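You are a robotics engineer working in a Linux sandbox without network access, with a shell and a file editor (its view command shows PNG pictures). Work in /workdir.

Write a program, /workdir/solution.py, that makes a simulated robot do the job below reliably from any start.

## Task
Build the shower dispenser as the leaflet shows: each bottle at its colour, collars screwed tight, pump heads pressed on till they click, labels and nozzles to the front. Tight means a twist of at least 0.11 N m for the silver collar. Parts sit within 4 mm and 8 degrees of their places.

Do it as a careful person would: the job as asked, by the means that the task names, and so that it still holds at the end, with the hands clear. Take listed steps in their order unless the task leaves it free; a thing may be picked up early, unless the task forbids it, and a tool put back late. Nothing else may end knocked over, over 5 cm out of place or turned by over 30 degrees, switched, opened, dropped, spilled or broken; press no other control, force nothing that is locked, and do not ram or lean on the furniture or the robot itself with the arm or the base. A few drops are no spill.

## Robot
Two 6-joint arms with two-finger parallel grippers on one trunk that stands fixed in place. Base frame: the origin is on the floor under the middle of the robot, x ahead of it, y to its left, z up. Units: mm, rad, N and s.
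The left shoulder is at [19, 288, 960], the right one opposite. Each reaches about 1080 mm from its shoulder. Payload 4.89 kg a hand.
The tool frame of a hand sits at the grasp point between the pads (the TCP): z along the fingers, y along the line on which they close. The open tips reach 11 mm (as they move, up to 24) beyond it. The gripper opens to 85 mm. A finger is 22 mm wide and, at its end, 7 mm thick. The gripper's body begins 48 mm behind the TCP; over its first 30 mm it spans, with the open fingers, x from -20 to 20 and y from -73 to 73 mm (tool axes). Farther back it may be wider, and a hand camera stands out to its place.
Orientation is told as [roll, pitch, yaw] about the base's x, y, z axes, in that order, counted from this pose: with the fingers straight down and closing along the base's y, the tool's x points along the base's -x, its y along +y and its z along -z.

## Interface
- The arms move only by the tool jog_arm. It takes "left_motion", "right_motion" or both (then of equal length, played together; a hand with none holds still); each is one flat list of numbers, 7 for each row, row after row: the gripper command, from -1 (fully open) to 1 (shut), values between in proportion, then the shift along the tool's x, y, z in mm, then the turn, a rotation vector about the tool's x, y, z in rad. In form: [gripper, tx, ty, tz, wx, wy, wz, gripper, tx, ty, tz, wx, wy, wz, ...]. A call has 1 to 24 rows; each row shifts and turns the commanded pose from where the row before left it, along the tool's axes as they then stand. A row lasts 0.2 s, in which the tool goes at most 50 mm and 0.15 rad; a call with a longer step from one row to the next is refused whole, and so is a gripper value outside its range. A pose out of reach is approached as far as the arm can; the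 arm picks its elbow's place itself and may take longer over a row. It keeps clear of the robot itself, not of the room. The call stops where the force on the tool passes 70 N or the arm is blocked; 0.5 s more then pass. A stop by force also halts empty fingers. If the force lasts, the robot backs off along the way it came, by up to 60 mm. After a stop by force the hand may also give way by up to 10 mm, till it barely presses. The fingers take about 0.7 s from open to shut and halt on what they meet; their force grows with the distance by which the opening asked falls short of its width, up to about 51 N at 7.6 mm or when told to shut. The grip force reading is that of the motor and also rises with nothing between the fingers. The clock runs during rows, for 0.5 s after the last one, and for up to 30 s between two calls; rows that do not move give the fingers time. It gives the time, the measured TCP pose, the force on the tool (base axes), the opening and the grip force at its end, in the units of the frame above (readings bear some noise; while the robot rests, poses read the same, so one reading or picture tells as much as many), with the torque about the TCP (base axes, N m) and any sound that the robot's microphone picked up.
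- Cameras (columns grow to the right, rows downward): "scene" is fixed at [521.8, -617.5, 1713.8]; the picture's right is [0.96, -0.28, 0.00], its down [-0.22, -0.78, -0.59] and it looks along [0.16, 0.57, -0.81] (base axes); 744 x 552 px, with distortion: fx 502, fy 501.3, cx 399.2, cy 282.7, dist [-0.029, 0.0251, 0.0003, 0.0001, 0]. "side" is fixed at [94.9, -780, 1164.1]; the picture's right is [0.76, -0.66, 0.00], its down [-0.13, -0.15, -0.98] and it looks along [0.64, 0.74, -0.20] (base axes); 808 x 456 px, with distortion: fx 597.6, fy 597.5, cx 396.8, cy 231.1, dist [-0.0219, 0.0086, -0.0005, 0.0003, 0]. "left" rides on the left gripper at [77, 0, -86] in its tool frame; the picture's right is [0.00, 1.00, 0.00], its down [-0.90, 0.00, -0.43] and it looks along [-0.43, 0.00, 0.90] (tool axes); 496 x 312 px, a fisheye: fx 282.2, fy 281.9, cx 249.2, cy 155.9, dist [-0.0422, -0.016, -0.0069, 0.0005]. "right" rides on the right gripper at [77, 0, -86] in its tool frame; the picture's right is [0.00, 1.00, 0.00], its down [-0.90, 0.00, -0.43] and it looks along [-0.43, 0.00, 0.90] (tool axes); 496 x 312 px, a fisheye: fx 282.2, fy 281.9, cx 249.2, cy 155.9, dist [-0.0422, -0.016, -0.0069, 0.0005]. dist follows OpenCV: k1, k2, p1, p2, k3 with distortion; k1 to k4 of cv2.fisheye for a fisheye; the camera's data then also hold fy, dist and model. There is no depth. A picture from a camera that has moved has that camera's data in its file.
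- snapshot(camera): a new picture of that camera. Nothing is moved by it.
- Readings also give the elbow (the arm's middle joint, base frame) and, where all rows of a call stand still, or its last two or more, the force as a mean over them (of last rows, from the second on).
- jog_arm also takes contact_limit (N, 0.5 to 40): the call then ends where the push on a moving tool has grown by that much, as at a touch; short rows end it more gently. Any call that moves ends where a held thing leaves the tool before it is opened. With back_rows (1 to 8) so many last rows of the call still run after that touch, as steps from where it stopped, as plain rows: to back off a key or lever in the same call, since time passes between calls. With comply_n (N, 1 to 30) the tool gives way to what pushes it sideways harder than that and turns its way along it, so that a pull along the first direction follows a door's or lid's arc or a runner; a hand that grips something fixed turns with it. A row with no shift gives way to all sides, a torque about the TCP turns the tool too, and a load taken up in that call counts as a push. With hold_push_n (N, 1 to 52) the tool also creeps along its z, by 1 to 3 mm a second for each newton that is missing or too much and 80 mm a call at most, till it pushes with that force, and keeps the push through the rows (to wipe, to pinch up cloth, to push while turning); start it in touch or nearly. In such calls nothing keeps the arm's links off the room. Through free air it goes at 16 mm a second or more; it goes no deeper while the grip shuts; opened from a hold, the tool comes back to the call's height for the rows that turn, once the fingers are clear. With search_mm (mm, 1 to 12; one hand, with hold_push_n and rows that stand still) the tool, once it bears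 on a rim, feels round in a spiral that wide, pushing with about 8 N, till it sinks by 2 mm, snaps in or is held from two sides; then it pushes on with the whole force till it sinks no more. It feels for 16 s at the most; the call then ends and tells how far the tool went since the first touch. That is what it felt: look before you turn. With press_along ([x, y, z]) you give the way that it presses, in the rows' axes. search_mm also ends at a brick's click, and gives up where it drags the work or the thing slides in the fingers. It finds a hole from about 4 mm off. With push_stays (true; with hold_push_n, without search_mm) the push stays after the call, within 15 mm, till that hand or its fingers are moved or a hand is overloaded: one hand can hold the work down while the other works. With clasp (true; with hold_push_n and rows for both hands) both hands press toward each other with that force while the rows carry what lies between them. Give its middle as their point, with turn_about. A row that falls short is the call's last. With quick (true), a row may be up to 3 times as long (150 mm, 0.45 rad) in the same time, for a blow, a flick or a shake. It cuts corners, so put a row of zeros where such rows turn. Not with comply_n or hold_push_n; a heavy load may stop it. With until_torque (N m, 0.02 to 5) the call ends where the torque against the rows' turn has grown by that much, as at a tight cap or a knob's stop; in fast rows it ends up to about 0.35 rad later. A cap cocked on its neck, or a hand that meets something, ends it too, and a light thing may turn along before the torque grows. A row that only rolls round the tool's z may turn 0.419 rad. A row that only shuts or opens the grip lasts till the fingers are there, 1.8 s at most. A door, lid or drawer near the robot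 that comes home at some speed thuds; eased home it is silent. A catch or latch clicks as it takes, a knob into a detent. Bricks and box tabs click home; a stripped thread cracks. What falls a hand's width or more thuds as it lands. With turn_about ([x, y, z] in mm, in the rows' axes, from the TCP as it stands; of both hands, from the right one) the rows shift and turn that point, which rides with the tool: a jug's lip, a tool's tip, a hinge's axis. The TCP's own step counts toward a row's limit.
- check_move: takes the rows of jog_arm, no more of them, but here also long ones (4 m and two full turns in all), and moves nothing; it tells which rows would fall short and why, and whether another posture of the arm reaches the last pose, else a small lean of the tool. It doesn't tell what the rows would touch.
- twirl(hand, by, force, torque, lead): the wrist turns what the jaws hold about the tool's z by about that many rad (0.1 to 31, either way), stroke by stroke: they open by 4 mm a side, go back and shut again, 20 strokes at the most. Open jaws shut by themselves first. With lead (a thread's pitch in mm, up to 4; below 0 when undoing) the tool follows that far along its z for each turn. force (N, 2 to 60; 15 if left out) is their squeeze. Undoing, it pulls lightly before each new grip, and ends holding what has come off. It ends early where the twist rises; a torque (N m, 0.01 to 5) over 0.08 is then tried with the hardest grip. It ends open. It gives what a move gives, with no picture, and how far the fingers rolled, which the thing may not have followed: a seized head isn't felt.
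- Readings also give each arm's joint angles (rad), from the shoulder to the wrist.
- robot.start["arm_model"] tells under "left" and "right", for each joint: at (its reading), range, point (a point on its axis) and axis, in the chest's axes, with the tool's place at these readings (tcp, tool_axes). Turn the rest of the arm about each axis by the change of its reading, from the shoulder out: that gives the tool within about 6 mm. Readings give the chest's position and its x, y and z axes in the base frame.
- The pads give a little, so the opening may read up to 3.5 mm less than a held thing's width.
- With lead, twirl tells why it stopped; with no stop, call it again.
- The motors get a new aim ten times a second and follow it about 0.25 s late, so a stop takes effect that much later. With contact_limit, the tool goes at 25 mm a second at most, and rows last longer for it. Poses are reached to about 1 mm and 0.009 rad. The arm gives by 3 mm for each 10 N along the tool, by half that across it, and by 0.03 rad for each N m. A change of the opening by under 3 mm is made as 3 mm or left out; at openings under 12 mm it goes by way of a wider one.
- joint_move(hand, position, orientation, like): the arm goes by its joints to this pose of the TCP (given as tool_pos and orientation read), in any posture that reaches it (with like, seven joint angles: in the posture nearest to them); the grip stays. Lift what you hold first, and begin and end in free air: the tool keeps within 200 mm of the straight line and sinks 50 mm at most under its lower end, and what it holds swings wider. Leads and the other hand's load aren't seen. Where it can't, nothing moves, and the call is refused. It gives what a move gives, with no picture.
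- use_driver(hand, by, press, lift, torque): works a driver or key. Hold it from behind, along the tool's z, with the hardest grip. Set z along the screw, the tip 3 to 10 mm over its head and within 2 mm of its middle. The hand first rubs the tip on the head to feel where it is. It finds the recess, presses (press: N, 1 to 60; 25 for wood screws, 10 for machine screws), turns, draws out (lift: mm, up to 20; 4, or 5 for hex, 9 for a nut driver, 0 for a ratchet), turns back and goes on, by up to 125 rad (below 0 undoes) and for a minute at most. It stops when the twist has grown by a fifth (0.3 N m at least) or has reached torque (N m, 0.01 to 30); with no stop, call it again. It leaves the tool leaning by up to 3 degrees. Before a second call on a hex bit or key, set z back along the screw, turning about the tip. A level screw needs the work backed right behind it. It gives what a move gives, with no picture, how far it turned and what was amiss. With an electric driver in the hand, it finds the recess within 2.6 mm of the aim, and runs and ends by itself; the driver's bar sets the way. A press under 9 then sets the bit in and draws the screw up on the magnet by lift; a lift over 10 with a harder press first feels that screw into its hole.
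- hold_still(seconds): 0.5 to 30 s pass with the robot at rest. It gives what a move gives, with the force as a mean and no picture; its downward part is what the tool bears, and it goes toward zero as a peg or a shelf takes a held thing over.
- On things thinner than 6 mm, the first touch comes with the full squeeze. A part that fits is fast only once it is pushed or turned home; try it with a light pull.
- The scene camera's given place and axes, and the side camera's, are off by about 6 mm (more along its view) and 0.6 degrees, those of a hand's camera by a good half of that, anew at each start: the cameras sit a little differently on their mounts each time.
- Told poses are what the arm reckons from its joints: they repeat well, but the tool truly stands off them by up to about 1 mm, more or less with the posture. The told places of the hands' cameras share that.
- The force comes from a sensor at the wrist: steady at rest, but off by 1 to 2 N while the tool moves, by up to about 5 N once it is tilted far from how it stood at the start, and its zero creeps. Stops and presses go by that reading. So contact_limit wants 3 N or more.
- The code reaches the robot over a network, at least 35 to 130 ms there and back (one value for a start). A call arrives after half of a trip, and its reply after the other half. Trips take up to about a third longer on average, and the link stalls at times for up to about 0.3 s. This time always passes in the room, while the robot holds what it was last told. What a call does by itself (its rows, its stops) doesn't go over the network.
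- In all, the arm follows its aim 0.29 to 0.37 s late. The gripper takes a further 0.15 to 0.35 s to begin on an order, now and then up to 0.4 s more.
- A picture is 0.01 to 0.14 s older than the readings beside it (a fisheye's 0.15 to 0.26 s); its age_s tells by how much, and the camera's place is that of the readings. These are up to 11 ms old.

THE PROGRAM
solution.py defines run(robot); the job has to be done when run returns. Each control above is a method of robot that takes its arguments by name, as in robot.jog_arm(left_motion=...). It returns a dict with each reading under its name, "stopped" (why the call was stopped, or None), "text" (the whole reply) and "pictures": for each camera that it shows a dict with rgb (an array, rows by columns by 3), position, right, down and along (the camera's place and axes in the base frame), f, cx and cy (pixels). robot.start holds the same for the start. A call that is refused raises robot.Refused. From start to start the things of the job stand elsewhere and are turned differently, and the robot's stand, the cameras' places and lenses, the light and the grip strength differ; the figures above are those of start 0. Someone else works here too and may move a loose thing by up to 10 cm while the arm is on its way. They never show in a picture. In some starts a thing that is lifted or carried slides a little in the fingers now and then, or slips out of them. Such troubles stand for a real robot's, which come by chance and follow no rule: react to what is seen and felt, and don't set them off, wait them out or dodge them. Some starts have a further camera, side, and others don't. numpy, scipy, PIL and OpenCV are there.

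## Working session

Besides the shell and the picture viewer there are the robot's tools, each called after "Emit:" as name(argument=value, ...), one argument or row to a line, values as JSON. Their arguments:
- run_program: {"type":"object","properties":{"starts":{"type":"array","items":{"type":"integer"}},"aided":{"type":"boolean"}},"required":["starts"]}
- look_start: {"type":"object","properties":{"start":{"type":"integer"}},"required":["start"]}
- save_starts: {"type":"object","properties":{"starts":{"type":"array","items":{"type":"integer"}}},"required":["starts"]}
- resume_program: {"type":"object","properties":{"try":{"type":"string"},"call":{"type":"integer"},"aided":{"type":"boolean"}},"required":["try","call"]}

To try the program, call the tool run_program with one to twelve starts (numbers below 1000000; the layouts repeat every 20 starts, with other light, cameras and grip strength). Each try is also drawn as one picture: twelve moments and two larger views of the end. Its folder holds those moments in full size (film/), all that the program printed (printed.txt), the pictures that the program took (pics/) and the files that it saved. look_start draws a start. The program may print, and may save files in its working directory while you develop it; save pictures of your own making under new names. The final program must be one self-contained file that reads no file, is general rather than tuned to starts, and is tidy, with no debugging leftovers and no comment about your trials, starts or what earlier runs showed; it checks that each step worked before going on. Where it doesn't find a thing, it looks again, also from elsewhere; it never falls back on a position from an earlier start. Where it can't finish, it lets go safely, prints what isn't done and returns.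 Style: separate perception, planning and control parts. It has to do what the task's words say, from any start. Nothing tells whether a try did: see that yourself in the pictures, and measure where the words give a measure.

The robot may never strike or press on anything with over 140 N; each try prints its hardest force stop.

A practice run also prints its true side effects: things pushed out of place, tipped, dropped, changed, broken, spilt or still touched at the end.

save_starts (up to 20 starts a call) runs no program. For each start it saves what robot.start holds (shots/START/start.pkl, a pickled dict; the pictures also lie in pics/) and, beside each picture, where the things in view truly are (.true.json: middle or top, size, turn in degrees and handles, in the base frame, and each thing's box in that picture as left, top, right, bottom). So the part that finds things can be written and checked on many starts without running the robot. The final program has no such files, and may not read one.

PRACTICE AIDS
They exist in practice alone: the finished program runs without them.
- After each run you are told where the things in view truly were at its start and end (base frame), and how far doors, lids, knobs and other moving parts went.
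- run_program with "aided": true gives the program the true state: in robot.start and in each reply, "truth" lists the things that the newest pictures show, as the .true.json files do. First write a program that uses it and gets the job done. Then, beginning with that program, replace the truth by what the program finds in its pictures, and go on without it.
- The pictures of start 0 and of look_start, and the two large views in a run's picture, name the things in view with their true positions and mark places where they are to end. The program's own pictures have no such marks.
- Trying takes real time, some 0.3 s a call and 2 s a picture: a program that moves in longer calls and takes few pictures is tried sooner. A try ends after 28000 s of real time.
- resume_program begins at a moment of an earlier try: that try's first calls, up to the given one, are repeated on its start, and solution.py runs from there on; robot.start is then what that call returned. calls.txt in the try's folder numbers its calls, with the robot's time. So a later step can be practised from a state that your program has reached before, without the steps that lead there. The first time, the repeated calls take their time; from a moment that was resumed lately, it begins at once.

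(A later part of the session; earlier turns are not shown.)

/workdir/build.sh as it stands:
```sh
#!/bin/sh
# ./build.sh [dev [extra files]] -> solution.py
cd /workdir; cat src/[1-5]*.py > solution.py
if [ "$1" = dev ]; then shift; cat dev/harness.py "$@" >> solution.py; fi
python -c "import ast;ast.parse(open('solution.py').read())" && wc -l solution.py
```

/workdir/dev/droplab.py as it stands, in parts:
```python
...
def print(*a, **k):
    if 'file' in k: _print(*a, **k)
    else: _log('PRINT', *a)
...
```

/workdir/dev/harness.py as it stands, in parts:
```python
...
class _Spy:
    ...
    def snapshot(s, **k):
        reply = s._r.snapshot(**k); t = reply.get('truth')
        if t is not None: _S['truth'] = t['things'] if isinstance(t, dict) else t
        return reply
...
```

```bash
cd /workdir && cat dev/harness.py dev/droplab.py dev/sum.py dev/off.py dev/ed.py
```

```text
# ---------------- dev harness ----------------
import pickle, traceback, time as _time
np.set_printoptions(precision=1, suppress=True, linewidth=200)
_LOG = open('log.txt', 'w'); _S = {'n': 0, 'truth': None, 't': 0}
def _log(*a): print(f"{_S['t']:.0f}s", *a, file=_LOG, flush=True)
_print = print
def print(*a, **k):
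    _print(*a, **k)
    if 'file' not in k: _log('PRINT', *a)
def _true(kind, pose):
    key = {'pump': 'white pump', 'pump head': 'head', 'lock plate': 'plate', 'board': 'board'}.get(kind.name, kind.name.split()[0])
    best = None
    for x in _S['truth'] or []:
        if key in x['name'] and 'size' in x and (key == 'board' or 'board' not in x['name']):
            a = np.radians(x['yaw']); c = np.array(x['centre'])
            if key == 'head': c = c + 11.5 * np.array([-np.sin(a), np.cos(a), 0])
            c[2] = x['foot_top_z'][0]; d = pose[:3, 3] - c
            if tilt(pose) > .5 or x['tilt'] > 30: d = middle(kind, pose) - x['centre']
            per = kind.period or 1e-9
            if best is None or np.linalg.norm(d) < np.linalg.norm(best[:3]): best = np.r_[d, np.degrees((heading(pose) - a + per / 2) % per - per / 2), x['tilt']]
    return '' if best is None else f'err {best}'
def _wrap(cls, name, after):
    f = getattr(cls, name)
    def g(*a, **k):
        try: r = f(*a, **k)
        except Exception as e:
            if name in ('take', 'bring', 'inspect', 'screw_tight'): _log(name, 'RAISED', repr(e)[:150])
            raise
        try: after(r, *a, **k)
        except Exception: _log('logerr', traceback.format_exc())
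        return r
    setattr(cls, name, g)
def _read(r, arm, reply):
    _S['t'] = reply['t']
    if reply.get('heard'): _log('heard', reply['heard'])
    if reply['stopped'] and 'changed by as much' not in str(reply['stopped']): _log('stopped', str(reply['stopped'])[:140])
_wrap(Arm, '_read', _read)
def _look(v, arm):
    _S['n'] += 1
    tag = '-'.join([f.name for f in traceback.extract_stack() if f.name in ('survey', 'set_out_caddy', 'find', 'find_again', 'find_label', 'take', 'lies_between_fingers', 'aim', 'inspect', 'fit_bottles', 'fit_plate', 'fit_pumps', 'fit_collars', 'fit_heads', 'examine', 'true_up')])
    job = _S['job']
    pickle.dump(dict(rgb=v.raw, tool=v.tool, w=v.opening, side=arm.side, truth=_S['truth'], cam=arm.camera.__dict__.copy(), counter=job.scene.counter, t=_S['t'],
                     held=arm.held and (arm.held.kind.name, arm.held.pose), boards=[b.pose for b in job.scene.boards],
                     parts=[(p.kind.name, p.pose, type(p.carrier).__name__) for p in job.scene.parts]), open(f"{_S['n']:03d}_{tag}.pkl", 'wb'))
_wrap(Arm, 'look', _look)
_wrap(Job, '__init__', lambda r, job, robot: _S.update(job=job))
_wrap(Scene, 'refit', lambda f, job, views, part, marks=None, *a, **k: _log(f"#{_S['n']} refit {part.kind.name}{' top' if marks else ''} sup {f.support:.2f} n{f.edges} d", (f.pose - part.pose)[:3, 3], f'{np.degrees(wrap(heading(f.pose) - heading(part.pose))):.1f}', _true(part.kind, f.pose)))
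for _n in ('sight_upright', 'sight_stray'): _wrap(Scene, _n, lambda r, job, views, kind, *a, **k: _log(f"#{_S['n']} sight {kind.name}", [f'{p.pose[:3, 3]} {np.degrees(heading(p.pose)):.0f} t{np.degrees(tilt(p.pose)):.0f} ' + _true(kind, p.pose) for p in r]))
_wrap(Handling, 'take', lambda r, job, arm, part, *a: _log(f'took {part.kind.name} w {arm.opening} yaw {np.degrees(heading(arm.pose)):.0f} lean {np.degrees(lean(arm.pose)):.0f} cost {a[0].cost:.0f} at', arm.pose[:3, 3]))
_cg = Handling.check_grip
def _check_grip(job, arm, view, doubted):
    before = arm.held.pose; _cg(job, arm, view, doubted); R = arm.pose[:3, :3]; after = arm.held.pose
    _log(f"#{_S['n']} grip {arm.held.kind.name} w {arm.opening} sup 1 d", (after - before)[:3, 3] @ R, np.degrees(before[:3, :3] @ turn_between(before, after) @ R), 'after', _true(arm.held.kind, after))
Handling.check_grip = _check_grip
_wrap(Handling, 'lower_into', lambda r, job, arm, pose, slack: _log('lowered', arm.held.kind.name, r, 'off', (arm.held.pose - pose)[:3, 3], 'F', arm.force))
_wrap(Arm, 'approach', lambda r, arm, goal, **k: r and arm.pose[2, 3] - goal[2, 3] > 4 and _log('FEEL caught at', (arm.pose - goal)[:3, 3], arm.force))
_wrap(Scene, 'sight_seated', lambda r, sc, views, part: _log(f"#{_S['n']} seated {part.kind.name}", 'NOT' if r is None else _true(part.kind, r)))
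_wrap(Arm, 'roll', lambda r, arm, angle, *a, **k: angle > 0 and _log(f'roll {angle:.2f} -> {arm.reach.roll(arm.pose):.2f} z {arm.pose[2, 3]} F', arm.force, f'M {arm.moment[2]:.3f}', r))
_wrap(Arm, 'press', lambda r, arm, f, t: _log('pressed', f, arm.clicked, arm.pose[2, 3], arm.force))
_wrap(Job, 'survey', lambda r, job: _log('counter', job.scene.counter, [_true(BOARD, b.pose) for b in job.scene.boards]))
_wrap(Job, 'face_tags', lambda r, job, v: _log('tags', r, job.scene.caddy.pose[:3, 3], np.degrees(heading(job.scene.caddy.pose)).round()))
_run = run
class _Spy:
    def __init__(s, robot): s._r = robot
    def __getattr__(s, k): return getattr(s._r, k)
    def snapshot(s, **k):
        reply = s._r.snapshot(**k); t = reply.get('truth')
        if t is not None: _S['truth'] = t['things'] if isinstance(t, dict) else t
        return reply
def run(robot):
    t0 = _time.time()
    try: _run(_Spy(robot))
    except Exception: _print(traceback.format_exc()[-900:]); _log(traceback.format_exc())
    _print(f"t {_S['t']:.0f} pics {_S['n']} real {_time.time() - t0:.0f}")

# ---------------- drop injection (practice only) ----------------
_D = {'rows': None, 'rng': None, 'seen': [], 'notes': [], 'dropped': False}
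_CHANCE = {'bottle': .3, 'plate': .5, 'pump': .45, 'collar': .45, 'head': .5}
def print(*a, **k):
    if 'file' in k: _print(*a, **k)
    else: _log('PRINT', *a)
_bring = Job.bring
def _bring_drop(job, arm, part, fitting):
    if not any(f is fitting for f in _D['seen']):
        _D['seen'].append(fitting)
        if _D['rng'].random() < _CHANCE[part.kind.name.split()[-1]]: _D['rows'] = int(_D['rng'].integers(1, 30))
    try: return _bring(job, arm, part, fitting)
    finally: _D['rows'] = None
Job.bring = _bring_drop
_play = Arm.play
def _play_drop(arm, steps, **options):
    k = _D['rows']
    if arm.held and k is not None and not options:
        if len(steps) <= k: _D['rows'] -= len(steps)
        else:
            _D['rows'] = None; _D['dropped'] = True
            if k > 20: _play(arm, steps[:k - 20]); steps, k = steps[k - 20:], 20
            wide = 1 - 2 * (arm.opening + 7) / 85
            rows = [(1, *s) for s in steps[:k]] + [(wide, *s) for s in (list(steps[k:k + 3]) + [np.zeros(6)] * 3)[:3]]
            arm._read(arm.robot.jog_arm(**{arm.side + '_motion': [float(v) for r in rows for v in r]}))
            _log('DROP', arm.held.kind.name, arm.held.pose[:3, 3], 'rows', k)
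            arm._read(arm.robot.jog_arm(**{arm.side + '_motion': [1., 0, 0, 0, 0, 0, 0]}))
            arm._check_hold(); _log('DROP failed'); _D['dropped'] = False
            raise Upset('no drop')
    return _play(arm, steps, **options)
Arm.play = _play_drop
_build_in = Job.build_in
def _build_in_lab(job, arm, fitting):
    _D['dropped'] = False; t0 = _S['t']
    if any(b is None for b in fitting.below): return None
    try: part = _build_in(job, arm, fitting); res = 'ok'
    except Trouble as t:
        part, res = None, 'FAIL ' + str(t)[:40]
        if arm.held: job.set_down(arm, job.taken_from)
    if _D['dropped'] or part is None:
        _D['notes'].append(f"{fitting.kind.name.split()[-1]}@{t0:.0f}+{_S['t'] - t0:.0f} {res}"); _log('RESULT', _D['notes'][-1])
    return part
Job.build_in = _build_in_lab
_top = Job.top_each_bottle
def _top_lab(job, *a):
    job.stacks = {k: s for k, s in job.stacks.items() if s and s[-1] is not None}
    _top(job, *a)
Job.top_each_bottle = _top_lab
_run2 = run
def run(robot):
    _D['rng'] = np.random.default_rng(int(abs(robot.start['left_tool_pos'][0]) * 10 + abs(robot.start['right_tool_pos'][1]) * 1e4) + _SEED)
    _run2(robot); _print('; '.join(_D['notes']))
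_SEED = 0
#!/usr/bin/env python
# dev/sum.py RUNPREFIX : short digest of logs
import sys,glob,re
import numpy as np
for d in sorted(glob.glob(f'/workdir/runs/{sys.argv[1]}_start*'),key=lambda d:int(d.split('start')[-1])):
    print('==',d.split('/')[-1])
    try: L=open(d+'/log.txt').read().splitlines()
    except Exception: print('no log'); continue
    for l in L:
        show=any(k in l for k in ('PRINT','RAISED','FEEL','logerr','Error','False off','pressed False','thud','crack'))
        if ' stopped ' in l and 'torque grew' not in l: show=True
        m=re.search(r'err \[([^\]]*)\]',l)
        if m and (' refit ' in l or ' grip ' in l) and 'board' not in l:
            e=np.array(m.group(1).split(),float); sup=float(re.search(r'sup (\S+)',l).group(1))
            if np.hypot(*e[:2])>2.6 or abs(e[2])>3.5 or abs(e[3])>4 or e[4]>4 or (sup<.55 and ' refit ' in l and ' n0 ' not in l): show=True
        if show: print(re.sub(r'\s+',' ',l).replace('[ ','[').replace(' ]',']')[:170])
"""offline helpers"""
import pickle,glob,sys,time,os
exec(''.join(open(f).read() for f in sorted(glob.glob('/workdir/src/[123]*.py'))))
np.set_printoptions(precision=2,suppress=True,linewidth=200)
KINDS={k.name:k for k in [CADDY,PLATE,PUMP,COLLAR,HEAD,*BOTTLES.values()]}
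class Run:
    def __init__(s,run):
        s.P={}; s.name=run; cams={}
        fs=sorted(glob.glob(f'/workdir/runs/{run}/[0-9]*.pkl'))
        for f in fs:
            p=pickle.load(open(f,'rb')); p['tag']=os.path.basename(f)[4:-4]; p['n']=int(os.path.basename(f)[:3]); p['tcp']=p['tool'][:3,3]; s.P[p['n']]=p; cams[p['side']]=p['cam']; p['run']=run
        for p in s.P.values():
            c=Camera.__new__(Camera); c.__dict__.update(cams[p['side']])
            p['v']=View(c,p['rgb'],p['tool'],p['w'],p['held'] and (KINDS[p['held'][0]].solids,p['held'][1]))
    def __getitem__(s,n): return s.P[n]
    def get(s,*tags,side=None): return [p for p in s.P.values() if p['tag'] in tags and side in(None,p['side'])]
def runs(*prefixes): return [Run(os.path.basename(d)) for pre in prefixes for d in sorted(glob.glob(f'/workdir/runs/{pre}_start*'))]
def believed(p,name): return [T for n,T,c in p['parts'] if n==name]
def blockers_of(p,pose): return [(KINDS[n].solids,T) for n,T,c in p['parts'] if c!='Arm' and 3<np.linalg.norm((T-pose)[:3,3]) and apart(T,pose)<130]
def true_pose(x):
    a=np.radians(x['yaw']); c=np.array(x['centre'])
    if 'head' in x['name']: c=c+11.5*np.array([-np.sin(a),np.cos(a),0])
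    return upright(c[0],c[1],x['foot_top_z'][0],a)
def trues(p,name): return [true_pose(x) for x in p['truth'] or [] if name in x['name'] and 'size' in x and ('board' in name or 'board' not in x['name'])]
def nearest(p,name,q=None):
    t=trues(p,name); q=p['tcp'] if q is None else q
    return min(t,key=lambda T:np.linalg.norm(T[:2,3]-q[:2])) if t else None
def err(T,U,sym=2*np.pi): return np.r_[(T-U)[:3,3],np.degrees((heading(T)-heading(U)+sym/2)%sym-sym/2)]
def draw(v,items,sc=2,crop=None):
    a=cv2.resize(v.raw[...,::-1],None,fx=sc,fy=sc,interpolation=cv2.INTER_CUBIC); al=[]
    for sh,T in [(e,T) for k,T in items for e,_ in (k.marks if hasattr(k,'marks') else k)]:
        P,n=visible_edges(v,sh,T); uv=v.project(place(T,P)) if len(P) else np.zeros((0,2)); al.append(uv)
        for u in (uv+.5)*sc-.5: cv2.circle(a,(int(round(u[0])),int(round(u[1]))),1 if sc>3 else 0,(0,0,255),-1)
    if crop:
        al=np.vstack(al); c=((al.min(0)+al.max(0))/2*sc).astype(int) if len(al) else np.array(a.shape[1::-1])//2; h=crop*sc
        a=np.pad(a,((h,h),(h,h),(0,0)))[c[1]:c[1]+2*h,c[0]:c[0]+2*h]
    return np.ascontiguousarray(a)
def sheet(ims,cols,out='/workdir/v/m.png'):
    h=max(a.shape[0] for a in ims); w=max(a.shape[1] for a in ims)
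    ims=[np.pad(a,((0,h-a.shape[0]),(0,w-a.shape[1]),(0,0))) for a in ims]
    while len(ims)%cols: ims.append(ims[0]*0)
    cv2.imwrite(out,np.vstack([np.hstack(ims[i:i+cols]) for i in range(0,len(ims),cols)]))
import re
def sub(path, old, new, count=1):
    s = open(path).read()
    assert s.count(old) >= 1, (path, old[:60])
    assert count != 1 or s.count(old) == 1, ('many', path, old[:60])
    open(path, 'w').write(s.replace(old, new))
def between(path, start, end, new):
    s = open(path).read()
    i = s.index(start); j = s.index(end, i) if end else len(s)
    open(path, 'w').write(s[:i] + new + s[j:])
G, P, L, C, J = ['/workdir/src/' + n for n in ('1_geometry.py', '2_perception.py', '3_planning.py', '4_control.py', '5_job.py')]
```

```bash
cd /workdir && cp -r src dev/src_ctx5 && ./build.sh
```

```text
1891 solution.py
```

Emit:
run_program(
  starts=[58,59,60,61,62,63,64,65,66,67],
  aided=false,
)

```text
start 58: the program ran to its end; ended at 740 s after 360 calls; force stops 0; side effects: none; picture: runs/014_start58/film.png
truly, at the start (base frame, mm): dispenser caddy middle [755.0, 138.0, 857.0], turned -81.0 degrees; green shampoo bottle middle [773.0, 315.0, 899.0], turned -92.0 degrees; white pump middle [790.0, -61.0, 906.0], turned -85.0 degrees; purple conditioner bottle middle [796.0, 473.0, 899.0], turned 150.0 degrees; white pump middle [797.0, -141.0, 906.0], turned -85.0 degrees; orange body wash bottle middle [775.0, 395.0, 899.0], turned -92.0 degrees; white pump middle [804.0, -220.0, 906.0], turned -85.0 degrees; black lock plate middle [686.0, 398.0, 857.0], turned -92.0 degrees; silver collar middle [733.0, -66.0, 855.0], turned -85.0 degrees; black pump head middle [678.0, -65.0, 856.0], turned -60.0 degrees; silver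 collar middle [740.0, -146.0, 855.0], turned -85.0 degrees; black pump head middle [681.0, -152.0, 856.0], turned 5.0 degrees; silver collar middle [748.0, -225.0, 855.0], turned -85.0 degrees; black pump head middle [693.0, -241.0, 856.0], turned -105.0 degrees; pump board middle [735.0, -146.0, 878.0], turned -85.0 degrees; bottle board middle [736.0, 396.0, 846.0], turned -92.0 degrees
truly, at the end (base frame, mm): dispenser caddy middle [666.0, 102.0, 857.0], turned -90.0 degrees; green shampoo bottle middle [666.0, 162.0, 901.0], turned -92.0 degrees; white pump middle [666.0, 162.0, 921.0], turned -89.0 degrees; purple conditioner bottle middle [666.0, 102.0, 901.0], turned -93.0 degrees; white pump middle [666.0, 103.0, 921.0], turned -93.0 degrees; orange body wash bottle middle [666.0, 42.0, 901.0], turned -93.0 degrees; white pump middle [666.0, 42.0, 921.0], turned -97.0 degrees; black lock plate middle [665.0, 103.0, 935.0], turned -90.0 degrees; silver collar middle [666.0, 162.0, 950.0], turned -83.0 degrees; black pump head middle [655.0, 162.0, 978.0], turned -88.0 degrees; silver collar middle [666.0, 102.0, 950.0], turned -79.0 degrees; black pump head middle [655.0, 102.0, 978.0], turned -89.0 degrees; silver collar middle [666.0, 42.0, 950.0], turned -82.0 degrees; black pump head middle [655.0, 42.0, 979.0], turned -89.0 degrees; bottle board middle [735.0, 396.0, 846.0], turned -92.0 degrees
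truly, parts that move: make-up drawer slides from 0 (shut) to 360 (open) mm: 0 at the start, 0 to 0 on the way, 0 at the end; UV steriliser start button slides from 0 (shut) to 2 (open) mm: -0 at the start, -0 to -0 on the way, -0 at the end; UV steriliser lid turns from 0 (shut) to 105 (open) degrees: -0 at the start, -0 to -0 on the way, -0 at the end; wax pot's bail turns from 0 (shut) to 180 (open) degrees: -0 at the start, -0 to -0 on the way, -0 at the end; steamer nozzle turns from 0 (shut) to 30 (open) degrees: -0 at the start, -0 to -0 on the way, -0 at the end; nail drawer slides from 0 (shut) to 360 (open) mm: 0 at the start, 0 to 0 on the way, 0 at the end
The dispenser is built.

start 59: the program ran to its end; ended at 818 s after 426 calls; force stops 0; side effects: none; picture: runs/014_start59/film.png
truly, at the start (base frame, mm): dispenser caddy middle [639.0, 24.0, 857.0], turned 65.0 degrees; green shampoo bottle middle [675.0, 223.0, 899.0], turned -84.0 degrees; white pump middle [711.0, -159.0, 906.0], turned -90.0 degrees; purple conditioner bottle middle [640.0, 392.0, 899.0], turned 130.0 degrees; white pump middle [710.0, -239.0, 906.0], turned -90.0 degrees; orange body wash bottle middle [667.0, 302.0, 899.0], turned -84.0 degrees; white pump middle [710.0, -319.0, 906.0], turned -90.0 degrees; black lock plate middle [577.0, 293.0, 857.0], turned -84.0 degrees; silver collar middle [654.0, -159.0, 855.0], turned -90.0 degrees; black pump head middle [594.0, -160.0, 856.0], turned 0.0 degrees; silver collar middle [653.0, -239.0, 855.0], turned -90.0 degrees; black pump head middle [593.0, -240.0, 856.0], turned 0.0 degrees; silver collar middle [653.0, -319.0, 855.0], turned -90.0 degrees; black pump head middle [593.0,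 -320.0, 856.0], turned 0.0 degrees; bottle board middle [627.0, 298.0, 846.0], turned -84.0 degrees; pump board middle [648.0, -239.0, 878.0], turned -90.0 degrees
truly, at the end (base frame, mm): dispenser caddy middle [618.0, 32.0, 857.0], turned -91.0 degrees; green shampoo bottle middle [619.0, 92.0, 901.0], turned -94.0 degrees; white pump middle [618.0, 91.0, 921.0], turned -78.0 degrees; purple conditioner bottle middle [618.0, 32.0, 901.0], turned -94.0 degrees; white pump middle [618.0, 33.0, 921.0], turned -102.0 degrees; orange body wash bottle middle [616.0, -28.0, 901.0], turned -94.0 degrees; white pump middle [616.0, -28.0, 921.0], turned -89.0 degrees; black lock plate middle [618.0, 33.0, 935.0], turned -91.0 degrees; silver collar middle [619.0, 92.0, 950.0], turned -97.0 degrees; black pump head middle [607.0, 91.0, 978.0], turned -91.0 degrees; silver collar middle [618.0, 32.0, 950.0], turned -101.0 degrees; black pump head middle [607.0, 33.0, 978.0], turned -90.0 degrees; silver collar middle [616.0, -28.0, 950.0], turned -95.0 degrees; black pump head middle [604.0, -28.0, 978.0], turned -90.0 degrees; bottle board middle [627.0, 298.0, 846.0], turned -84.0 degrees; pump board middle [648.0, -239.0, 878.0], turned -90.0 degrees
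truly, parts that move: make-up drawer slides from 0 (shut) to 360 (open) mm: 0 at the start, 0 to 0 on the way, 0 at the end; UV steriliser start button slides from 0 (shut) to 2 (open) mm: -0 at the start, -0 to -0 on the way, -0 at the end; UV steriliser lid turns from 0 (shut) to 105 (open) degrees: -0 at the start, -0 to -0 on the way, -0 at the end; wax pot's bail turns from 0 (shut) to 180 (open) degrees: -0 at the start, -0 to -0 on the way, -0 at the end; steamer nozzle turns from 0 (shut) to 30 (open) degrees: -0 at the start, -0 to -0 on the way, -0 at the end; nail drawer slides from 0 (shut) to 360 (open) mm: 0 at the start, 0 to 0 on the way, 0 at the end
Looking again: the caddy is not where it was.
Looking again: the caddy slipped out of the fingers.
The dispenser is built.

start 60: the program ran to its end; ended at 746 s after 380 calls; force stops 0; side effects: none; picture: runs/014_start60/film.png
truly, at the start (base frame, mm): dispenser caddy middle [703.0, -110.0, 857.0], turned 138.0 degrees; green shampoo bottle middle [740.0, 135.0, 899.0], turned -84.0 degrees; white pump middle [747.0, -275.0, 906.0], turned -90.0 degrees; purple conditioner bottle middle [722.0, 294.0, 899.0], turned -84.0 degrees; white pump middle [747.0, -355.0, 906.0], turned -90.0 degrees; orange body wash bottle middle [719.0, 230.0, 899.0], turned 89.0 degrees; white pump middle [747.0, -435.0, 906.0], turned -90.0 degrees; black lock plate middle [641.0, 204.0, 857.0], turned -84.0 degrees; silver collar middle [690.0, -275.0, 855.0], turned -90.0 degrees; black pump head middle [628.0, -295.0, 856.0], turned -6.0 degrees; silver collar middle [690.0, -355.0, 855.0], turned -90.0 degrees; black pump head middle [630.0, -356.0, 856.0], turned 0.0 degrees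; silver collar middle [690.0, -435.0, 855.0], turned -90.0 degrees; black pump head middle [630.0, -436.0, 856.0], turned 0.0 degrees; pump board middle [685.0, -355.0, 878.0], turned -90.0 degrees; bottle board middle [691.0, 210.0, 846.0], turned -84.0 degrees
truly, at the end (base frame, mm): dispenser caddy middle [668.0, -72.0, 857.0], turned -90.0 degrees; green shampoo bottle middle [668.0, -12.0, 901.0], turned -93.0 degrees; white pump middle [667.0, -12.0, 921.0], turned -91.0 degrees; purple conditioner bottle middle [668.0, -72.0, 901.0], turned -92.0 degrees; white pump middle [668.0, -71.0, 921.0], turned -92.0 degrees; orange body wash bottle middle [668.0, -132.0, 901.0], turned -92.0 degrees; white pump middle [668.0, -132.0, 921.0], turned -88.0 degrees; black lock plate middle [668.0, -72.0, 935.0], turned -89.0 degrees; silver collar middle [668.0, -12.0, 950.0], turned -89.0 degrees; black pump head middle [656.0, -13.0, 978.0], turned -88.0 degrees; silver collar middle [668.0, -72.0, 950.0], turned -89.0 degrees; black pump head middle [656.0, -72.0, 978.0], turned -88.0 degrees; silver collar middle [668.0, -132.0, 950.0], turned -91.0 degrees; black pump head middle [656.0, -133.0, 978.0], turned -88.0 degrees; pump board middle [685.0, -355.0, 878.0], turned -90.0 degrees; bottle board middle [691.0, 210.0, 846.0], turned -84.0 degrees
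truly, parts that move: make-up drawer slides from 0 (shut) to 360 (open) mm: 0 at the start, 0 to 0 on the way, 0 at the end; UV steriliser start button slides from 0 (shut) to 2 (open) mm: -0 at the start, -0 to -0 on the way, -0 at the end; UV steriliser lid turns from 0 (shut) to 105 (open) degrees: -0 at the start, -0 to -0 on the way, -0 at the end; wax pot's bail turns from 0 (shut) to 180 (open) degrees: -0 at the start, -0 to -0 on the way, -0 at the end; nail drawer slides from 0 (shut) to 360 (open) mm: 0 at the start, 0 to 0 on the way, 0 at the end
The dispenser is built.

start 61: the program ran to its end; ended at 775 s after 394 calls; force stops 0; side effects: none; picture: runs/014_start61/film.png
truly, at the start (base frame, mm): dispenser caddy middle [723.0, 110.0, 857.0], turned -96.0 degrees; green shampoo bottle middle [793.0, 347.0, 899.0], turned -89.0 degrees; white pump middle [807.0, -79.0, 906.0], turned -96.0 degrees; purple conditioner bottle middle [789.0, 507.0, 899.0], turned -89.0 degrees; white pump middle [798.0, -158.0, 906.0], turned -96.0 degrees; orange body wash bottle middle [791.0, 427.0, 899.0], turned -89.0 degrees; white pump middle [790.0, -238.0, 906.0], turned -96.0 degrees; black lock plate middle [701.0, 425.0, 857.0], turned -89.0 degrees; silver collar middle [751.0, -73.0, 855.0], turned -96.0 degrees; black pump head middle [691.0, -67.0, 856.0], turned -6.0 degrees; silver collar middle [742.0, -152.0, 855.0], turned -96.0 degrees; black pump head middle [682.0, -147.0, 856.0], turned -6.0 degrees; silver collar middle [733.0, -232.0, 855.0], turned -96.0 degrees; black pump head middle [673.0, -226.0, 856.0], turned -6.0 degrees; bottle board middle [751.0, 426.0, 846.0], turned -89.0 degrees; pump board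 middle [737.0, -151.0, 878.0], turned -96.0 degrees
truly, at the end (base frame, mm): dispenser caddy middle [674.0, 98.0, 857.0], turned -90.0 degrees; green shampoo bottle middle [674.0, 158.0, 901.0], turned -93.0 degrees; white pump middle [674.0, 158.0, 921.0], turned -101.0 degrees; purple conditioner bottle middle [674.0, 98.0, 901.0], turned -93.0 degrees; white pump middle [674.0, 98.0, 921.0], turned -110.0 degrees; orange body wash bottle middle [674.0, 38.0, 901.0], turned -93.0 degrees; white pump middle [673.0, 38.0, 921.0], turned -95.0 degrees; black lock plate middle [674.0, 98.0, 935.0], turned -90.0 degrees; silver collar middle [674.0, 158.0, 950.0], turned -95.0 degrees; black pump head middle [663.0, 157.0, 978.0], turned -89.0 degrees; silver collar middle [674.0, 98.0, 950.0], turned -96.0 degrees; black pump head middle [662.0, 98.0, 978.0], turned -89.0 degrees; silver collar middle [674.0, 38.0, 950.0], turned -100.0 degrees; black pump head middle [662.0, 38.0, 978.0], turned -89.0 degrees; bottle board middle [751.0, 426.0, 846.0], turned -89.0 degrees
truly, parts that move: UV steriliser start button slides from 0 (shut) to 2 (open) mm: -0 at the start, -0 to -0 on the way, -0 at the end; UV steriliser lid turns from 0 (shut) to 105 (open) degrees: -0 at the start, -0 to -0 on the way, -0 at the end; wax pot's bail turns from 0 (shut) to 180 (open) degrees: -0 at the start, -0 to -0 on the way, -0 at the end; steamer nozzle turns from 0 (shut) to 30 (open) degrees: -0 at the start, -0 to -0 on the way, -0 at the end; nail drawer slides from 0 (shut) to 360 (open) mm: 0 at the start, 0 to 0 on the way, 0 at the end
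The dispenser is built.

start 62: the program ran to its end; ended at 909 s after 435 calls; force stops 0; side effects: none; picture: runs/014_start62/film.png
truly, at the start (base frame, mm): dispenser caddy middle [642.0, 84.0, 857.0], turned -92.0 degrees; green shampoo bottle middle [679.0, 279.0, 899.0], turned -84.0 degrees; white pump middle [705.0, -139.0, 906.0], turned -92.0 degrees; purple conditioner bottle middle [668.0, 456.0, 899.0], turned -40.0 degrees; white pump middle [702.0, -219.0, 906.0], turned -92.0 degrees; orange body wash bottle middle [670.0, 358.0, 899.0], turned -84.0 degrees; white pump middle [699.0, -299.0, 906.0], turned -92.0 degrees; black lock plate middle [580.0, 348.0, 857.0], turned -84.0 degrees; silver collar middle [648.0, -137.0, 855.0], turned -92.0 degrees; black pump head middle [588.0, -135.0, 856.0], turned -2.0 degrees; silver collar middle [645.0, -216.0, 855.0], turned -92.0 degrees; black pump head middle [592.0, -221.0, 856.0], turned -84.0 degrees; silver collar middle [642.0, -296.0, 855.0], turned -92.0 degrees; black pump head middle [582.0, -295.0, 856.0], turned -2.0 degrees; pump board middle [640.0, -216.0, 878.0], turned -92.0 degrees; bottle board middle [630.0, 354.0, 846.0], turned -84.0 degrees
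truly, at the end (base frame, mm): dispenser caddy middle [616.0, 69.0, 857.0], turned -90.0 degrees; green shampoo bottle middle [616.0, 129.0, 901.0], turned -92.0 degrees; white pump middle [615.0, 129.0, 921.0], turned -75.0 degrees; purple conditioner bottle middle [616.0, 69.0, 901.0], turned -92.0 degrees; white pump middle [617.0, 69.0, 921.0], turned -92.0 degrees; orange body wash bottle middle [617.0, 9.0, 901.0], turned -92.0 degrees; white pump middle [617.0, 8.0, 921.0], turned -92.0 degrees; black lock plate middle [616.0, 70.0, 935.0], turned -89.0 degrees; silver collar middle [616.0, 129.0, 950.0], turned -91.0 degrees; black pump head middle [604.0, 129.0, 978.0], turned -89.0 degrees; silver collar middle [616.0, 69.0, 950.0], turned -91.0 degrees; black pump head middle [605.0, 69.0, 978.0], turned -88.0 degrees; silver collar middle [617.0, 9.0, 950.0], turned -90.0 degrees; black pump head middle [606.0, 8.0, 978.0], turned -89.0 degrees; bottle board middle [630.0, 354.0, 846.0], turned -84.0 degrees; pump board middle [640.0, -216.0, 878.0], turned -92.0 degrees
truly, parts that move: make-up drawer slides from 0 (shut) to 360 (open) mm: 0 at the start, 0 to 0 on the way, 0 at the end; UV steriliser start button slides from 0 (shut) to 2 (open) mm: -0 at the start, -0 to -0 on the way, -0 at the end; UV steriliser lid turns from 0 (shut) to 105 (open) degrees: -0 at the start, -0 to -0 on the way, -0 at the end; wax pot's bail turns from 0 (shut) to 180 (open) degrees: -0 at the start, -0 to -0 on the way, -0 at the end; steamer nozzle turns from 0 (shut) to 30 (open) degrees: -0 at the start, -0 to -0 on the way, -0 at the end; nail drawer slides from 0 (shut) to 360 (open) mm: 0 at the start, 0 to 0 on the way, 0 at the end
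Starting anew: the pump head slipped out of the fingers.
Starting anew: the pump head could not be taken.
Setting the pump head down to take it anew.
The dispenser is built.

start 63: the program ran to its end; ended at 751 s after 367 calls; force stops 0; side effects: none; picture: runs/014_start63/film.png
truly, at the start (base frame, mm): dispenser caddy middle [652.0, 107.0, 857.0], turned -114.0 degrees; green shampoo bottle middle [680.0, 323.0, 899.0], turned -91.0 degrees; white pump middle [697.0, -75.0, 906.0], turned -90.0 degrees; purple conditioner bottle middle [682.0, 483.0, 899.0], turned -91.0 degrees; white pump middle [697.0, -155.0, 906.0], turned -90.0 degrees; orange body wash bottle middle [681.0, 403.0, 899.0], turned -91.0 degrees; white pump middle [697.0, -235.0, 906.0], turned -90.0 degrees; black lock plate middle [591.0, 405.0, 857.0], turned -91.0 degrees; silver collar middle [640.0, -75.0, 855.0], turned -90.0 degrees; black pump head middle [580.0, -76.0, 856.0], turned 0.0 degrees; silver collar middle [640.0, -155.0, 855.0], turned -90.0 degrees; black pump head middle [580.0, -156.0, 856.0], turned 0.0 degrees; silver collar middle [640.0, -235.0, 855.0], turned -90.0 degrees; black pump head middle [580.0, -236.0, 856.0], turned 0.0 degrees; pump board middle [635.0, -155.0, 878.0], turned -90.0 degrees; bottle board middle [641.0, 404.0, 846.0], turned -91.0 degrees
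truly, at the end (base frame, mm): dispenser caddy middle [613.0, 118.0, 857.0], turned -90.0 degrees; green shampoo bottle middle [613.0, 178.0, 901.0], turned -92.0 degrees; white pump middle [612.0, 179.0, 921.0], turned -90.0 degrees; purple conditioner bottle middle [613.0, 118.0, 901.0], turned -92.0 degrees; white pump middle [613.0, 118.0, 921.0], turned -88.0 degrees; orange body wash bottle middle [612.0, 58.0, 901.0], turned -92.0 degrees; white pump middle [613.0, 58.0, 921.0], turned -100.0 degrees; black lock plate middle [613.0, 119.0, 935.0], turned -90.0 degrees; silver collar middle [613.0, 178.0, 950.0], turned -88.0 degrees; black pump head middle [601.0, 178.0, 978.0], turned -88.0 degrees; silver collar middle [613.0, 118.0, 950.0], turned -90.0 degrees; black pump head middle [601.0, 118.0, 978.0], turned -88.0 degrees; silver collar middle [612.0, 58.0, 950.0], turned -90.0 degrees; black pump head middle [602.0, 58.0, 980.0], turned -89.0 degrees; bottle board middle [641.0, 404.0, 846.0], turned -91.0 degrees; UV steriliser start button middle [793.0, 400.0, 868.0], slid to -0.0 (shut 0.0, open 2.0)
truly, parts that move: UV steriliser start button slides from 0 (shut) to 2 (open) mm: -0 at the start, -0 to -0 on the way, -0 at the end; wax pot's bail turns from 0 (shut) to 180 (open) degrees: -0 at the start, -0 to -0 on the way, -0 at the end; nail drawer slides from 0 (shut) to 360 (open) mm: 0 at the start, 0 to 0 on the way, 0 at the end
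The dispenser is built.

start 64: the program ran to its end; ended at 810 s after 406 calls; force stops 0; side effects: none; picture: runs/014_start64/film.png
truly, at the start (base frame, mm): dispenser caddy middle [669.0, -34.0, 857.0], turned -60.0 degrees; green shampoo bottle middle [728.0, 189.0, 899.0], turned -82.0 degrees; white pump middle [761.0, -226.0, 906.0], turned -91.0 degrees; purple conditioner bottle middle [705.0, 348.0, 899.0], turned -82.0 degrees; white pump middle [759.0, -306.0, 906.0], turned -91.0 degrees; orange body wash bottle middle [731.0, 274.0, 899.0], turned 175.0 degrees; white pump middle [758.0, -386.0, 906.0], turned -91.0 degrees; black lock plate middle [627.0, 256.0, 857.0], turned -82.0 degrees; silver collar middle [704.0, -225.0, 855.0], turned -91.0 degrees; black pump head middle [644.0, -225.0, 856.0], turned -1.0 degrees; silver collar middle [703.0, -305.0, 855.0], turned -91.0 degrees; black pump head middle [642.0, -305.0, 856.0], turned -1.0 degrees; silver collar middle [701.0, -385.0, 855.0], turned -91.0 degrees; black pump head middle [641.0, -385.0, 856.0], turned -1.0 degrees; pump board middle [698.0, -305.0, 878.0], turned -91.0 degrees; wax pot's bail middle [875.0, -480.0, 899.0], turned to -0.0 degrees (shut 0.0, open 180.0)
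truly, at the end (base frame, mm): dispenser caddy middle [657.0, -75.0, 857.0], turned -90.0 degrees; green shampoo bottle middle [657.0, -14.0, 901.0], turned -92.0 degrees; white pump middle [656.0, -14.0, 921.0], turned -94.0 degrees; purple conditioner bottle middle [657.0, -74.0, 901.0], turned -92.0 degrees; white pump middle [656.0, -74.0, 921.0], turned -93.0 degrees; orange body wash bottle middle [657.0, -134.0, 901.0], turned -93.0 degrees; white pump middle [656.0, -135.0, 921.0], turned -94.0 degrees; black lock plate middle [656.0, -74.0, 935.0], turned -90.0 degrees; silver collar middle [657.0, -14.0, 950.0], turned -58.0 degrees; black pump head middle [645.0, -14.0, 978.0], turned -89.0 degrees; silver collar middle [657.0, -74.0, 950.0], turned -93.0 degrees; black pump head middle [645.0, -74.0, 978.0], turned -89.0 degrees; silver collar middle [657.0, -134.0, 950.0], turned -100.0 degrees; black pump head middle [645.0, -135.0, 978.0], turned -89.0 degrees; pump board middle [698.0, -308.0, 878.0], turned -91.0 degrees; bottle board middle [677.0, 263.0, 846.0], turned -82.0 degrees
truly, parts that move: wax pot's bail turns from 0 (shut) to 180 (open) degrees: -0 at the start, -0 to -0 on the way, -0 at the end; make-up drawer slides from 0 (shut) to 360 (open) mm: 0 at the start, 0 to 0 on the way, 0 at the end; UV steriliser start button slides from 0 (shut) to 2 (open) mm: -0 at the start, -0 to -0 on the way, -0 at the end; steamer nozzle turns from 0 (shut) to 30 (open) degrees: -0 at the start, -0 to -0 on the way, -0 at the end; nail drawer slides from 0 (shut) to 360 (open) mm: 0 at the start, 0 to 0 on the way, 0 at the end
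Looking again: the caddy slipped out of the fingers.
Looking again: the caddy is not where it was.
The dispenser is built.

start 65: the program ran to its end; ended at 897 s after 452 calls; force stops 0; side effects: none; picture: runs/014_start65/film.png
truly, at the start (base frame, mm): dispenser caddy middle [578.0, 23.0, 857.0], turned -76.0 degrees; green shampoo bottle middle [628.0, 208.0, 899.0], turned -85.0 degrees; white pump middle [643.0, -182.0, 906.0], turned -87.0 degrees; purple conditioner bottle middle [614.0, 367.0, 899.0], turned -85.0 degrees; white pump middle [646.0, -262.0, 906.0], turned -87.0 degrees; orange body wash bottle middle [621.0, 287.0, 899.0], turned -85.0 degrees; white pump middle [650.0, -342.0, 906.0], turned -87.0 degrees; black lock plate middle [531.0, 280.0, 857.0], turned -85.0 degrees; silver collar middle [586.0, -185.0, 855.0], turned -87.0 degrees; black pump head middle [526.0, -189.0, 856.0], turned 3.0 degrees; silver collar middle [590.0, -265.0, 855.0], turned -87.0 degrees; black pump head middle [510.0, -264.0, 856.0], turned -31.0 degrees; silver collar middle [593.0, -345.0, 855.0], turned -87.0 degrees; black pump head middle [533.0, -348.0, 856.0], turned 3.0 degrees; pump board middle [585.0, -265.0, 878.0], turned -87.0 degrees; wax pot's bail middle [775.0, -430.0, 899.0], turned to -0.0 degrees (shut 0.0, open 180.0)
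truly, at the end (base frame, mm): dispenser caddy middle [562.0, 9.0, 857.0], turned -90.0 degrees; green shampoo bottle middle [563.0, 69.0, 901.0], turned -88.0 degrees; white pump middle [563.0, 70.0, 921.0], turned -79.0 degrees; purple conditioner bottle middle [563.0, 9.0, 901.0], turned -93.0 degrees; white pump middle [562.0, 9.0, 921.0], turned -91.0 degrees; orange body wash bottle middle [562.0, -51.0, 901.0], turned -93.0 degrees; white pump middle [561.0, -51.0, 921.0], turned -108.0 degrees; black lock plate middle [563.0, 10.0, 935.0], turned -90.0 degrees; silver collar middle [563.0, 69.0, 950.0], turned -88.0 degrees; black pump head middle [551.0, 70.0, 978.0], turned -89.0 degrees; silver collar middle [563.0, 9.0, 950.0], turned -89.0 degrees; black pump head middle [550.0, -51.0, 978.0], turned -90.0 degrees; silver collar middle [562.0, -51.0, 950.0], turned -87.0 degrees; black pump head middle [551.0, 9.0, 978.0], turned -89.0 degrees; bottle board middle [581.0, 284.0, 846.0], turned -85.0 degrees; pump board middle [586.0, -265.0, 878.0], turned -88.0 degrees
truly, parts that move: wax pot's bail turns from 0 (shut) to 180 (open) degrees: -0 at the start, -0 to -0 on the way, -0 at the end; UV steriliser start button slides from 0 (shut) to 2 (open) mm: -0 at the start, -0 to -0 on the way, -0 at the end; UV steriliser lid turns from 0 (shut) to 105 (open) degrees: -0 at the start, -0 to -0 on the way, -0 at the end; nail drawer slides from 0 (shut) to 360 (open) mm: 0 at the start, 0 to 0 on the way, 0 at the end
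Starting anew: the purple bottle slipped out of the fingers.
Starting anew: the pump head slipped out of the fingers.
Setting the pump head down to take it anew.
The dispenser is built.

start 66: the program ran to its end; ended at 741 s after 360 calls; force stops 0; side effects: none; picture: runs/014_start66/film.png
truly, at the start (base frame, mm): dispenser caddy middle [634.0, 29.0, 857.0], turned 35.0 degrees; green shampoo bottle middle [689.0, 219.0, 899.0], turned -91.0 degrees; white pump middle [695.0, -164.0, 906.0], turned -94.0 degrees; purple conditioner bottle middle [691.0, 379.0, 899.0], turned -91.0 degrees; white pump middle [689.0, -244.0, 906.0], turned -94.0 degrees; orange body wash bottle middle [690.0, 299.0, 899.0], turned -91.0 degrees; white pump middle [683.0, -324.0, 906.0], turned -94.0 degrees; black lock plate middle [600.0, 300.0, 857.0], turned -91.0 degrees; silver collar middle [638.0, -160.0, 855.0], turned -94.0 degrees; black pump head middle [578.0, -157.0, 856.0], turned -4.0 degrees; silver collar middle [632.0, -240.0, 855.0], turned -94.0 degrees; black pump head middle [572.0, -236.0, 856.0], turned -4.0 degrees; silver collar middle [626.0, -319.0, 855.0], turned -94.0 degrees; black pump head middle [566.0, -316.0, 856.0], turned -4.0 degrees; pump board middle [627.0, -239.0, 878.0], turned -94.0 degrees; bottle board middle [650.0, 299.0, 846.0], turned -91.0 degrees
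truly, at the end (base frame, mm): dispenser caddy middle [618.0, 30.0, 857.0], turned -90.0 degrees; green shampoo bottle middle [619.0, 90.0, 901.0], turned -93.0 degrees; white pump middle [618.0, 90.0, 921.0], turned -108.0 degrees; purple conditioner bottle middle [619.0, 30.0, 901.0], turned -93.0 degrees; white pump middle [619.0, 30.0, 921.0], turned -102.0 degrees; orange body wash bottle middle [618.0, -30.0, 901.0], turned -93.0 degrees; white pump middle [618.0, -30.0, 921.0], turned -98.0 degrees; black lock plate middle [617.0, 31.0, 935.0], turned -90.0 degrees; silver collar middle [619.0, 90.0, 950.0], turned -97.0 degrees; black pump head middle [607.0, 90.0, 978.0], turned -88.0 degrees; silver collar middle [619.0, 30.0, 950.0], turned -94.0 degrees; black pump head middle [608.0, 30.0, 978.0], turned -89.0 degrees; silver collar middle [618.0, -30.0, 950.0], turned -96.0 degrees; black pump head middle [607.0, -30.0, 978.0], turned -89.0 degrees; bottle board middle [650.0, 299.0, 846.0], turned -91.0 degrees; pump board middle [627.0, -239.0, 878.0], turned -94.0 degrees
truly, parts that move: wax pot's bail turns from 0 (shut) to 180 (open) degrees: -0 at the start, -0 to -0 on the way, -0 at the end; make-up drawer slides from 0 (shut) to 360 (open) mm: 0 at the start, 0 to 0 on the way, 0 at the end; UV steriliser start button slides from 0 (shut) to 2 (open) mm: -0 at the start, -0 to -0 on the way, -0 at the end; UV steriliser lid turns from 0 (shut) to 105 (open) degrees: -0 at the start, -0 to -0 on the way, -0 at the end; nail drawer slides from 0 (shut) to 360 (open) mm: 0 at the start, 0 to 0 on the way, 0 at the end
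The dispenser is built.

start 67: the program ran to its end; ended at 785 s after 397 calls; force stops 0; side effects: none; picture: runs/014_start67/film.png
truly, at the start (base frame, mm): dispenser caddy middle [580.0, 24.0, 857.0], turned 26.0 degrees; green shampoo bottle middle [639.0, 226.0, 899.0], turned -93.0 degrees; white pump middle [647.0, -177.0, 906.0], turned -89.0 degrees; purple conditioner bottle middle [648.0, 386.0, 899.0], turned -93.0 degrees; white pump middle [648.0, -257.0, 906.0], turned -89.0 degrees; orange body wash bottle middle [644.0, 306.0, 899.0], turned -93.0 degrees; white pump middle [650.0, -336.0, 906.0], turned -89.0 degrees; black lock plate middle [554.0, 311.0, 857.0], turned -93.0 degrees; silver collar middle [590.0, -178.0, 855.0], turned -89.0 degrees; black pump head middle [530.0, -181.0, 856.0], turned 1.0 degrees; silver collar middle [591.0, -258.0, 855.0], turned -89.0 degrees; black pump head middle [532.0, -261.0, 856.0], turned 1.0 degrees; silver collar middle [593.0, -338.0, 855.0], turned -89.0 degrees; black pump head middle [533.0, -341.0, 856.0], turned 1.0 degrees; pump board middle [586.0, -258.0, 878.0], turned -89.0 degrees; wax pot's bail middle [775.0, -430.0, 899.0], turned to -0.0 degrees (shut 0.0, open 180.0)
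truly, at the end (base frame, mm): dispenser caddy middle [574.0, 25.0, 857.0], turned -90.0 degrees; green shampoo bottle middle [575.0, 84.0, 901.0], turned -90.0 degrees; white pump middle [575.0, 84.0, 921.0], turned -93.0 degrees; purple conditioner bottle middle [575.0, 25.0, 901.0], turned -92.0 degrees; white pump middle [574.0, 24.0, 921.0], turned -93.0 degrees; orange body wash bottle middle [574.0, -35.0, 901.0], turned -93.0 degrees; white pump middle [574.0, -36.0, 921.0], turned -89.0 degrees; black lock plate middle [574.0, 24.0, 935.0], turned -90.0 degrees; silver collar middle [575.0, 84.0, 950.0], turned -86.0 degrees; black pump head middle [564.0, 84.0, 978.0], turned -90.0 degrees; silver collar middle [575.0, 25.0, 950.0], turned -86.0 degrees; black pump head middle [563.0, 24.0, 978.0], turned -90.0 degrees; silver collar middle [574.0, -35.0, 950.0], turned -98.0 degrees; black pump head middle [563.0, -36.0, 978.0], turned -90.0 degrees; bottle board middle [604.0, 308.0, 846.0], turned -93.0 degrees; pump board middle [586.0, -258.0, 878.0], turned -89.0 degrees
truly, parts that move: wax pot's bail turns from 0 (shut) to 180 (open) degrees: -0 at the start, -0 to -0 on the way, -0 at the end; make-up drawer slides from 0 (shut) to 360 (open) mm: 0 at the start, 0 to 0 on the way, 0 at the end; UV steriliser start button slides from 0 (shut) to 2 (open) mm: -0 at the start, -0 to -0 on the way, -0 at the end; UV steriliser lid turns from 0 (shut) to 105 (open) degrees: -0 at the start, -0 to -0 on the way, -0 at the end; nail drawer slides from 0 (shut) to 360 (open) mm: 0 at the start, 0 to 0 on the way, 0 at the end
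Looking again: the caddy slipped out of the fingers.
The dispenser is built.
```

```bash
cd /workdir && ls runs/014_start63 runs/014_start63/pics | head -20; tail -45 runs/014_start63/calls.txt | cut -c1-220
```

```text
runs/014_start63:
calls.txt
film
film.png
pics
printed.txt
solution.py

runs/014_start63/pics:
000_left.json
000_left.png
000_right.json
000_right.png
000_scene.json
000_scene.png
000_side.json
000_side.png
002_left.json
002_left.png
004_left.json
323 675.0 s snapshot
324 676.5 s jog_arm
325 679.3 s jog_arm
326 679.4 s snapshot
327 681.0 s jog_arm
328 685.9 s jog_arm
329 686.0 s snapshot
330 687.6 s jog_arm
331 690.7 s jog_arm
332 691.6 s jog_arm
333 692.6 s jog_arm
334 693.5 s jog_arm
335 694.5 s jog_arm
336 695.4 s jog_arm
337 696.4 s jog_arm
338 697.3 s jog_arm
339 698.5 s jog_arm
340 699.8 s jog_arm
341 701.5 s jog_arm
342 705.9 s jog_arm
343 706.0 s snapshot
344 707.5 s jog_arm
345 713.0 s jog_arm
346 715.2 s jog_arm
347 715.3 s snapshot
348 716.9 s jog_arm
349 719.6 s jog_arm
350 719.7 s snapshot
351 721.3 s jog_arm
352 726.2 s jog_arm
353 726.3 s snapshot
354 727.9 s jog_arm
355 731.0 s jog_arm
356 731.9 s jog_arm
357 732.9 s jog_arm
358 734.0 s jog_arm
359 734.9 s jog_arm
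360 735.9 s jog_arm
361 737.0 s jog_arm
362 738.4 s jog_arm
363 740.1 s jog_arm
364 744.5 s jog_arm
365 744.6 s snapshot
366 746.2 s jog_arm
367 750.7 s jog_arm
```

View /workdir/runs/014_start63/film.png

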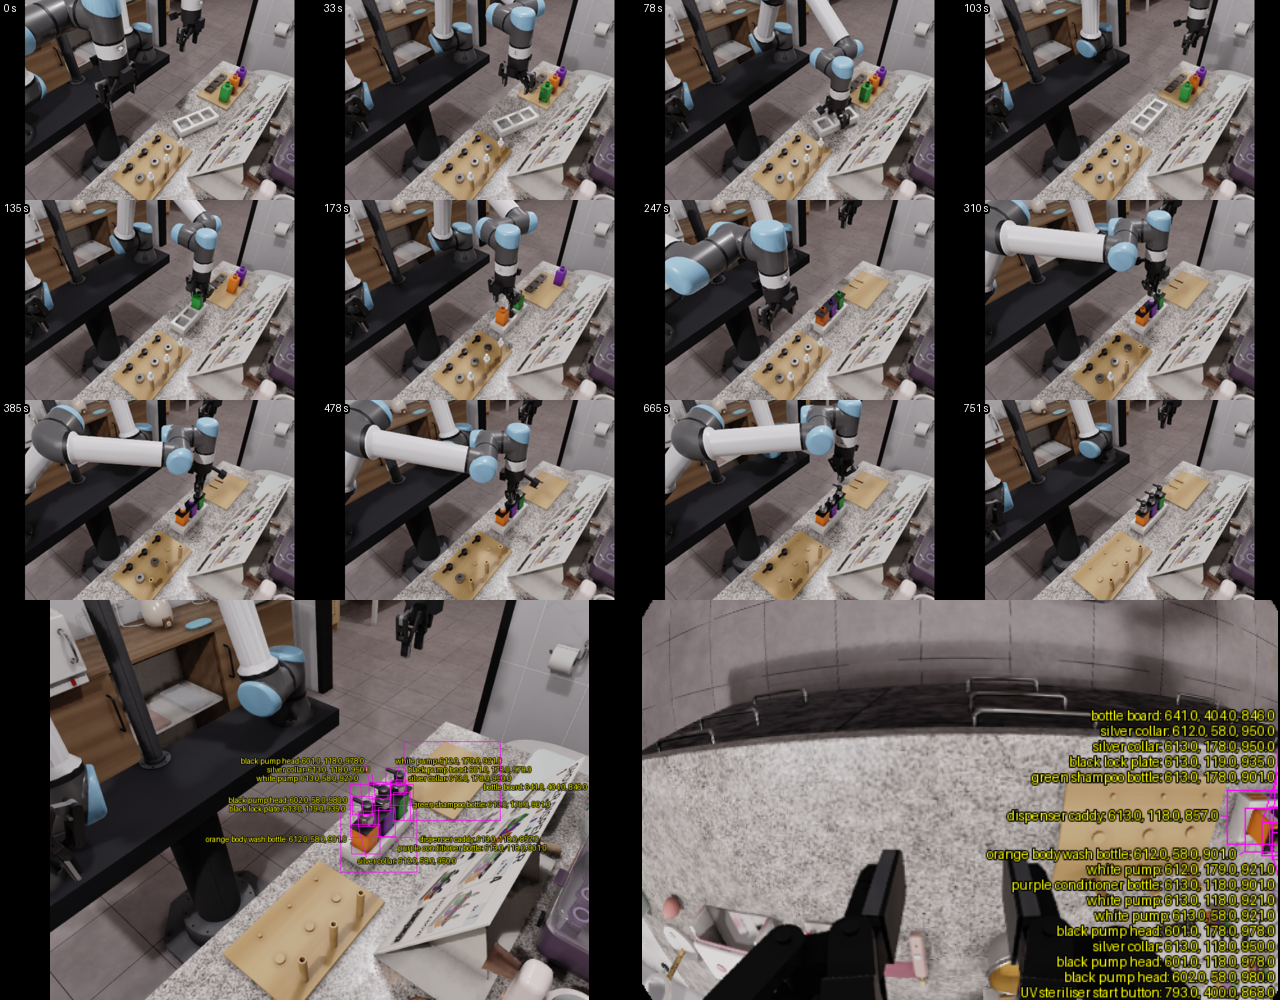

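```bash
cd /workdir && cp solution.py dev/sol_014.py && cat > solution.py <<'EOF'
import numpy as np
def run(robot):
    def show(tag, r):
        print(tag, r.get('heard'), r['stopped'], r['right_tool_pos'], r['right_wrist_force'], r['right_grip_width'])
        t = r.get('truth'); t = t['things'] if isinstance(t, dict) else t
        for x in t or []:
            if 'head' in x['name'] or ('pump' in x['name'] and 'board' not in x['name']) or 'collar' in x['name']:
                if abs(x['centre'][1] - 58) < 20: print('   ', x['name'], x['centre'], x['yaw'], x['tilt'], x['foot_top_z'])
    show('start', robot.start)
    show('pic', robot.snapshot(camera='right'))
    for i in range(7):
        r = robot.jog_arm(right_motion=[1, 0, 0, 2.5, 0, 0, 0]); show(f'row {i}', r)
        show('  pic', robot.snapshot(camera='right'))
EOF
```

```text
(no output)
```

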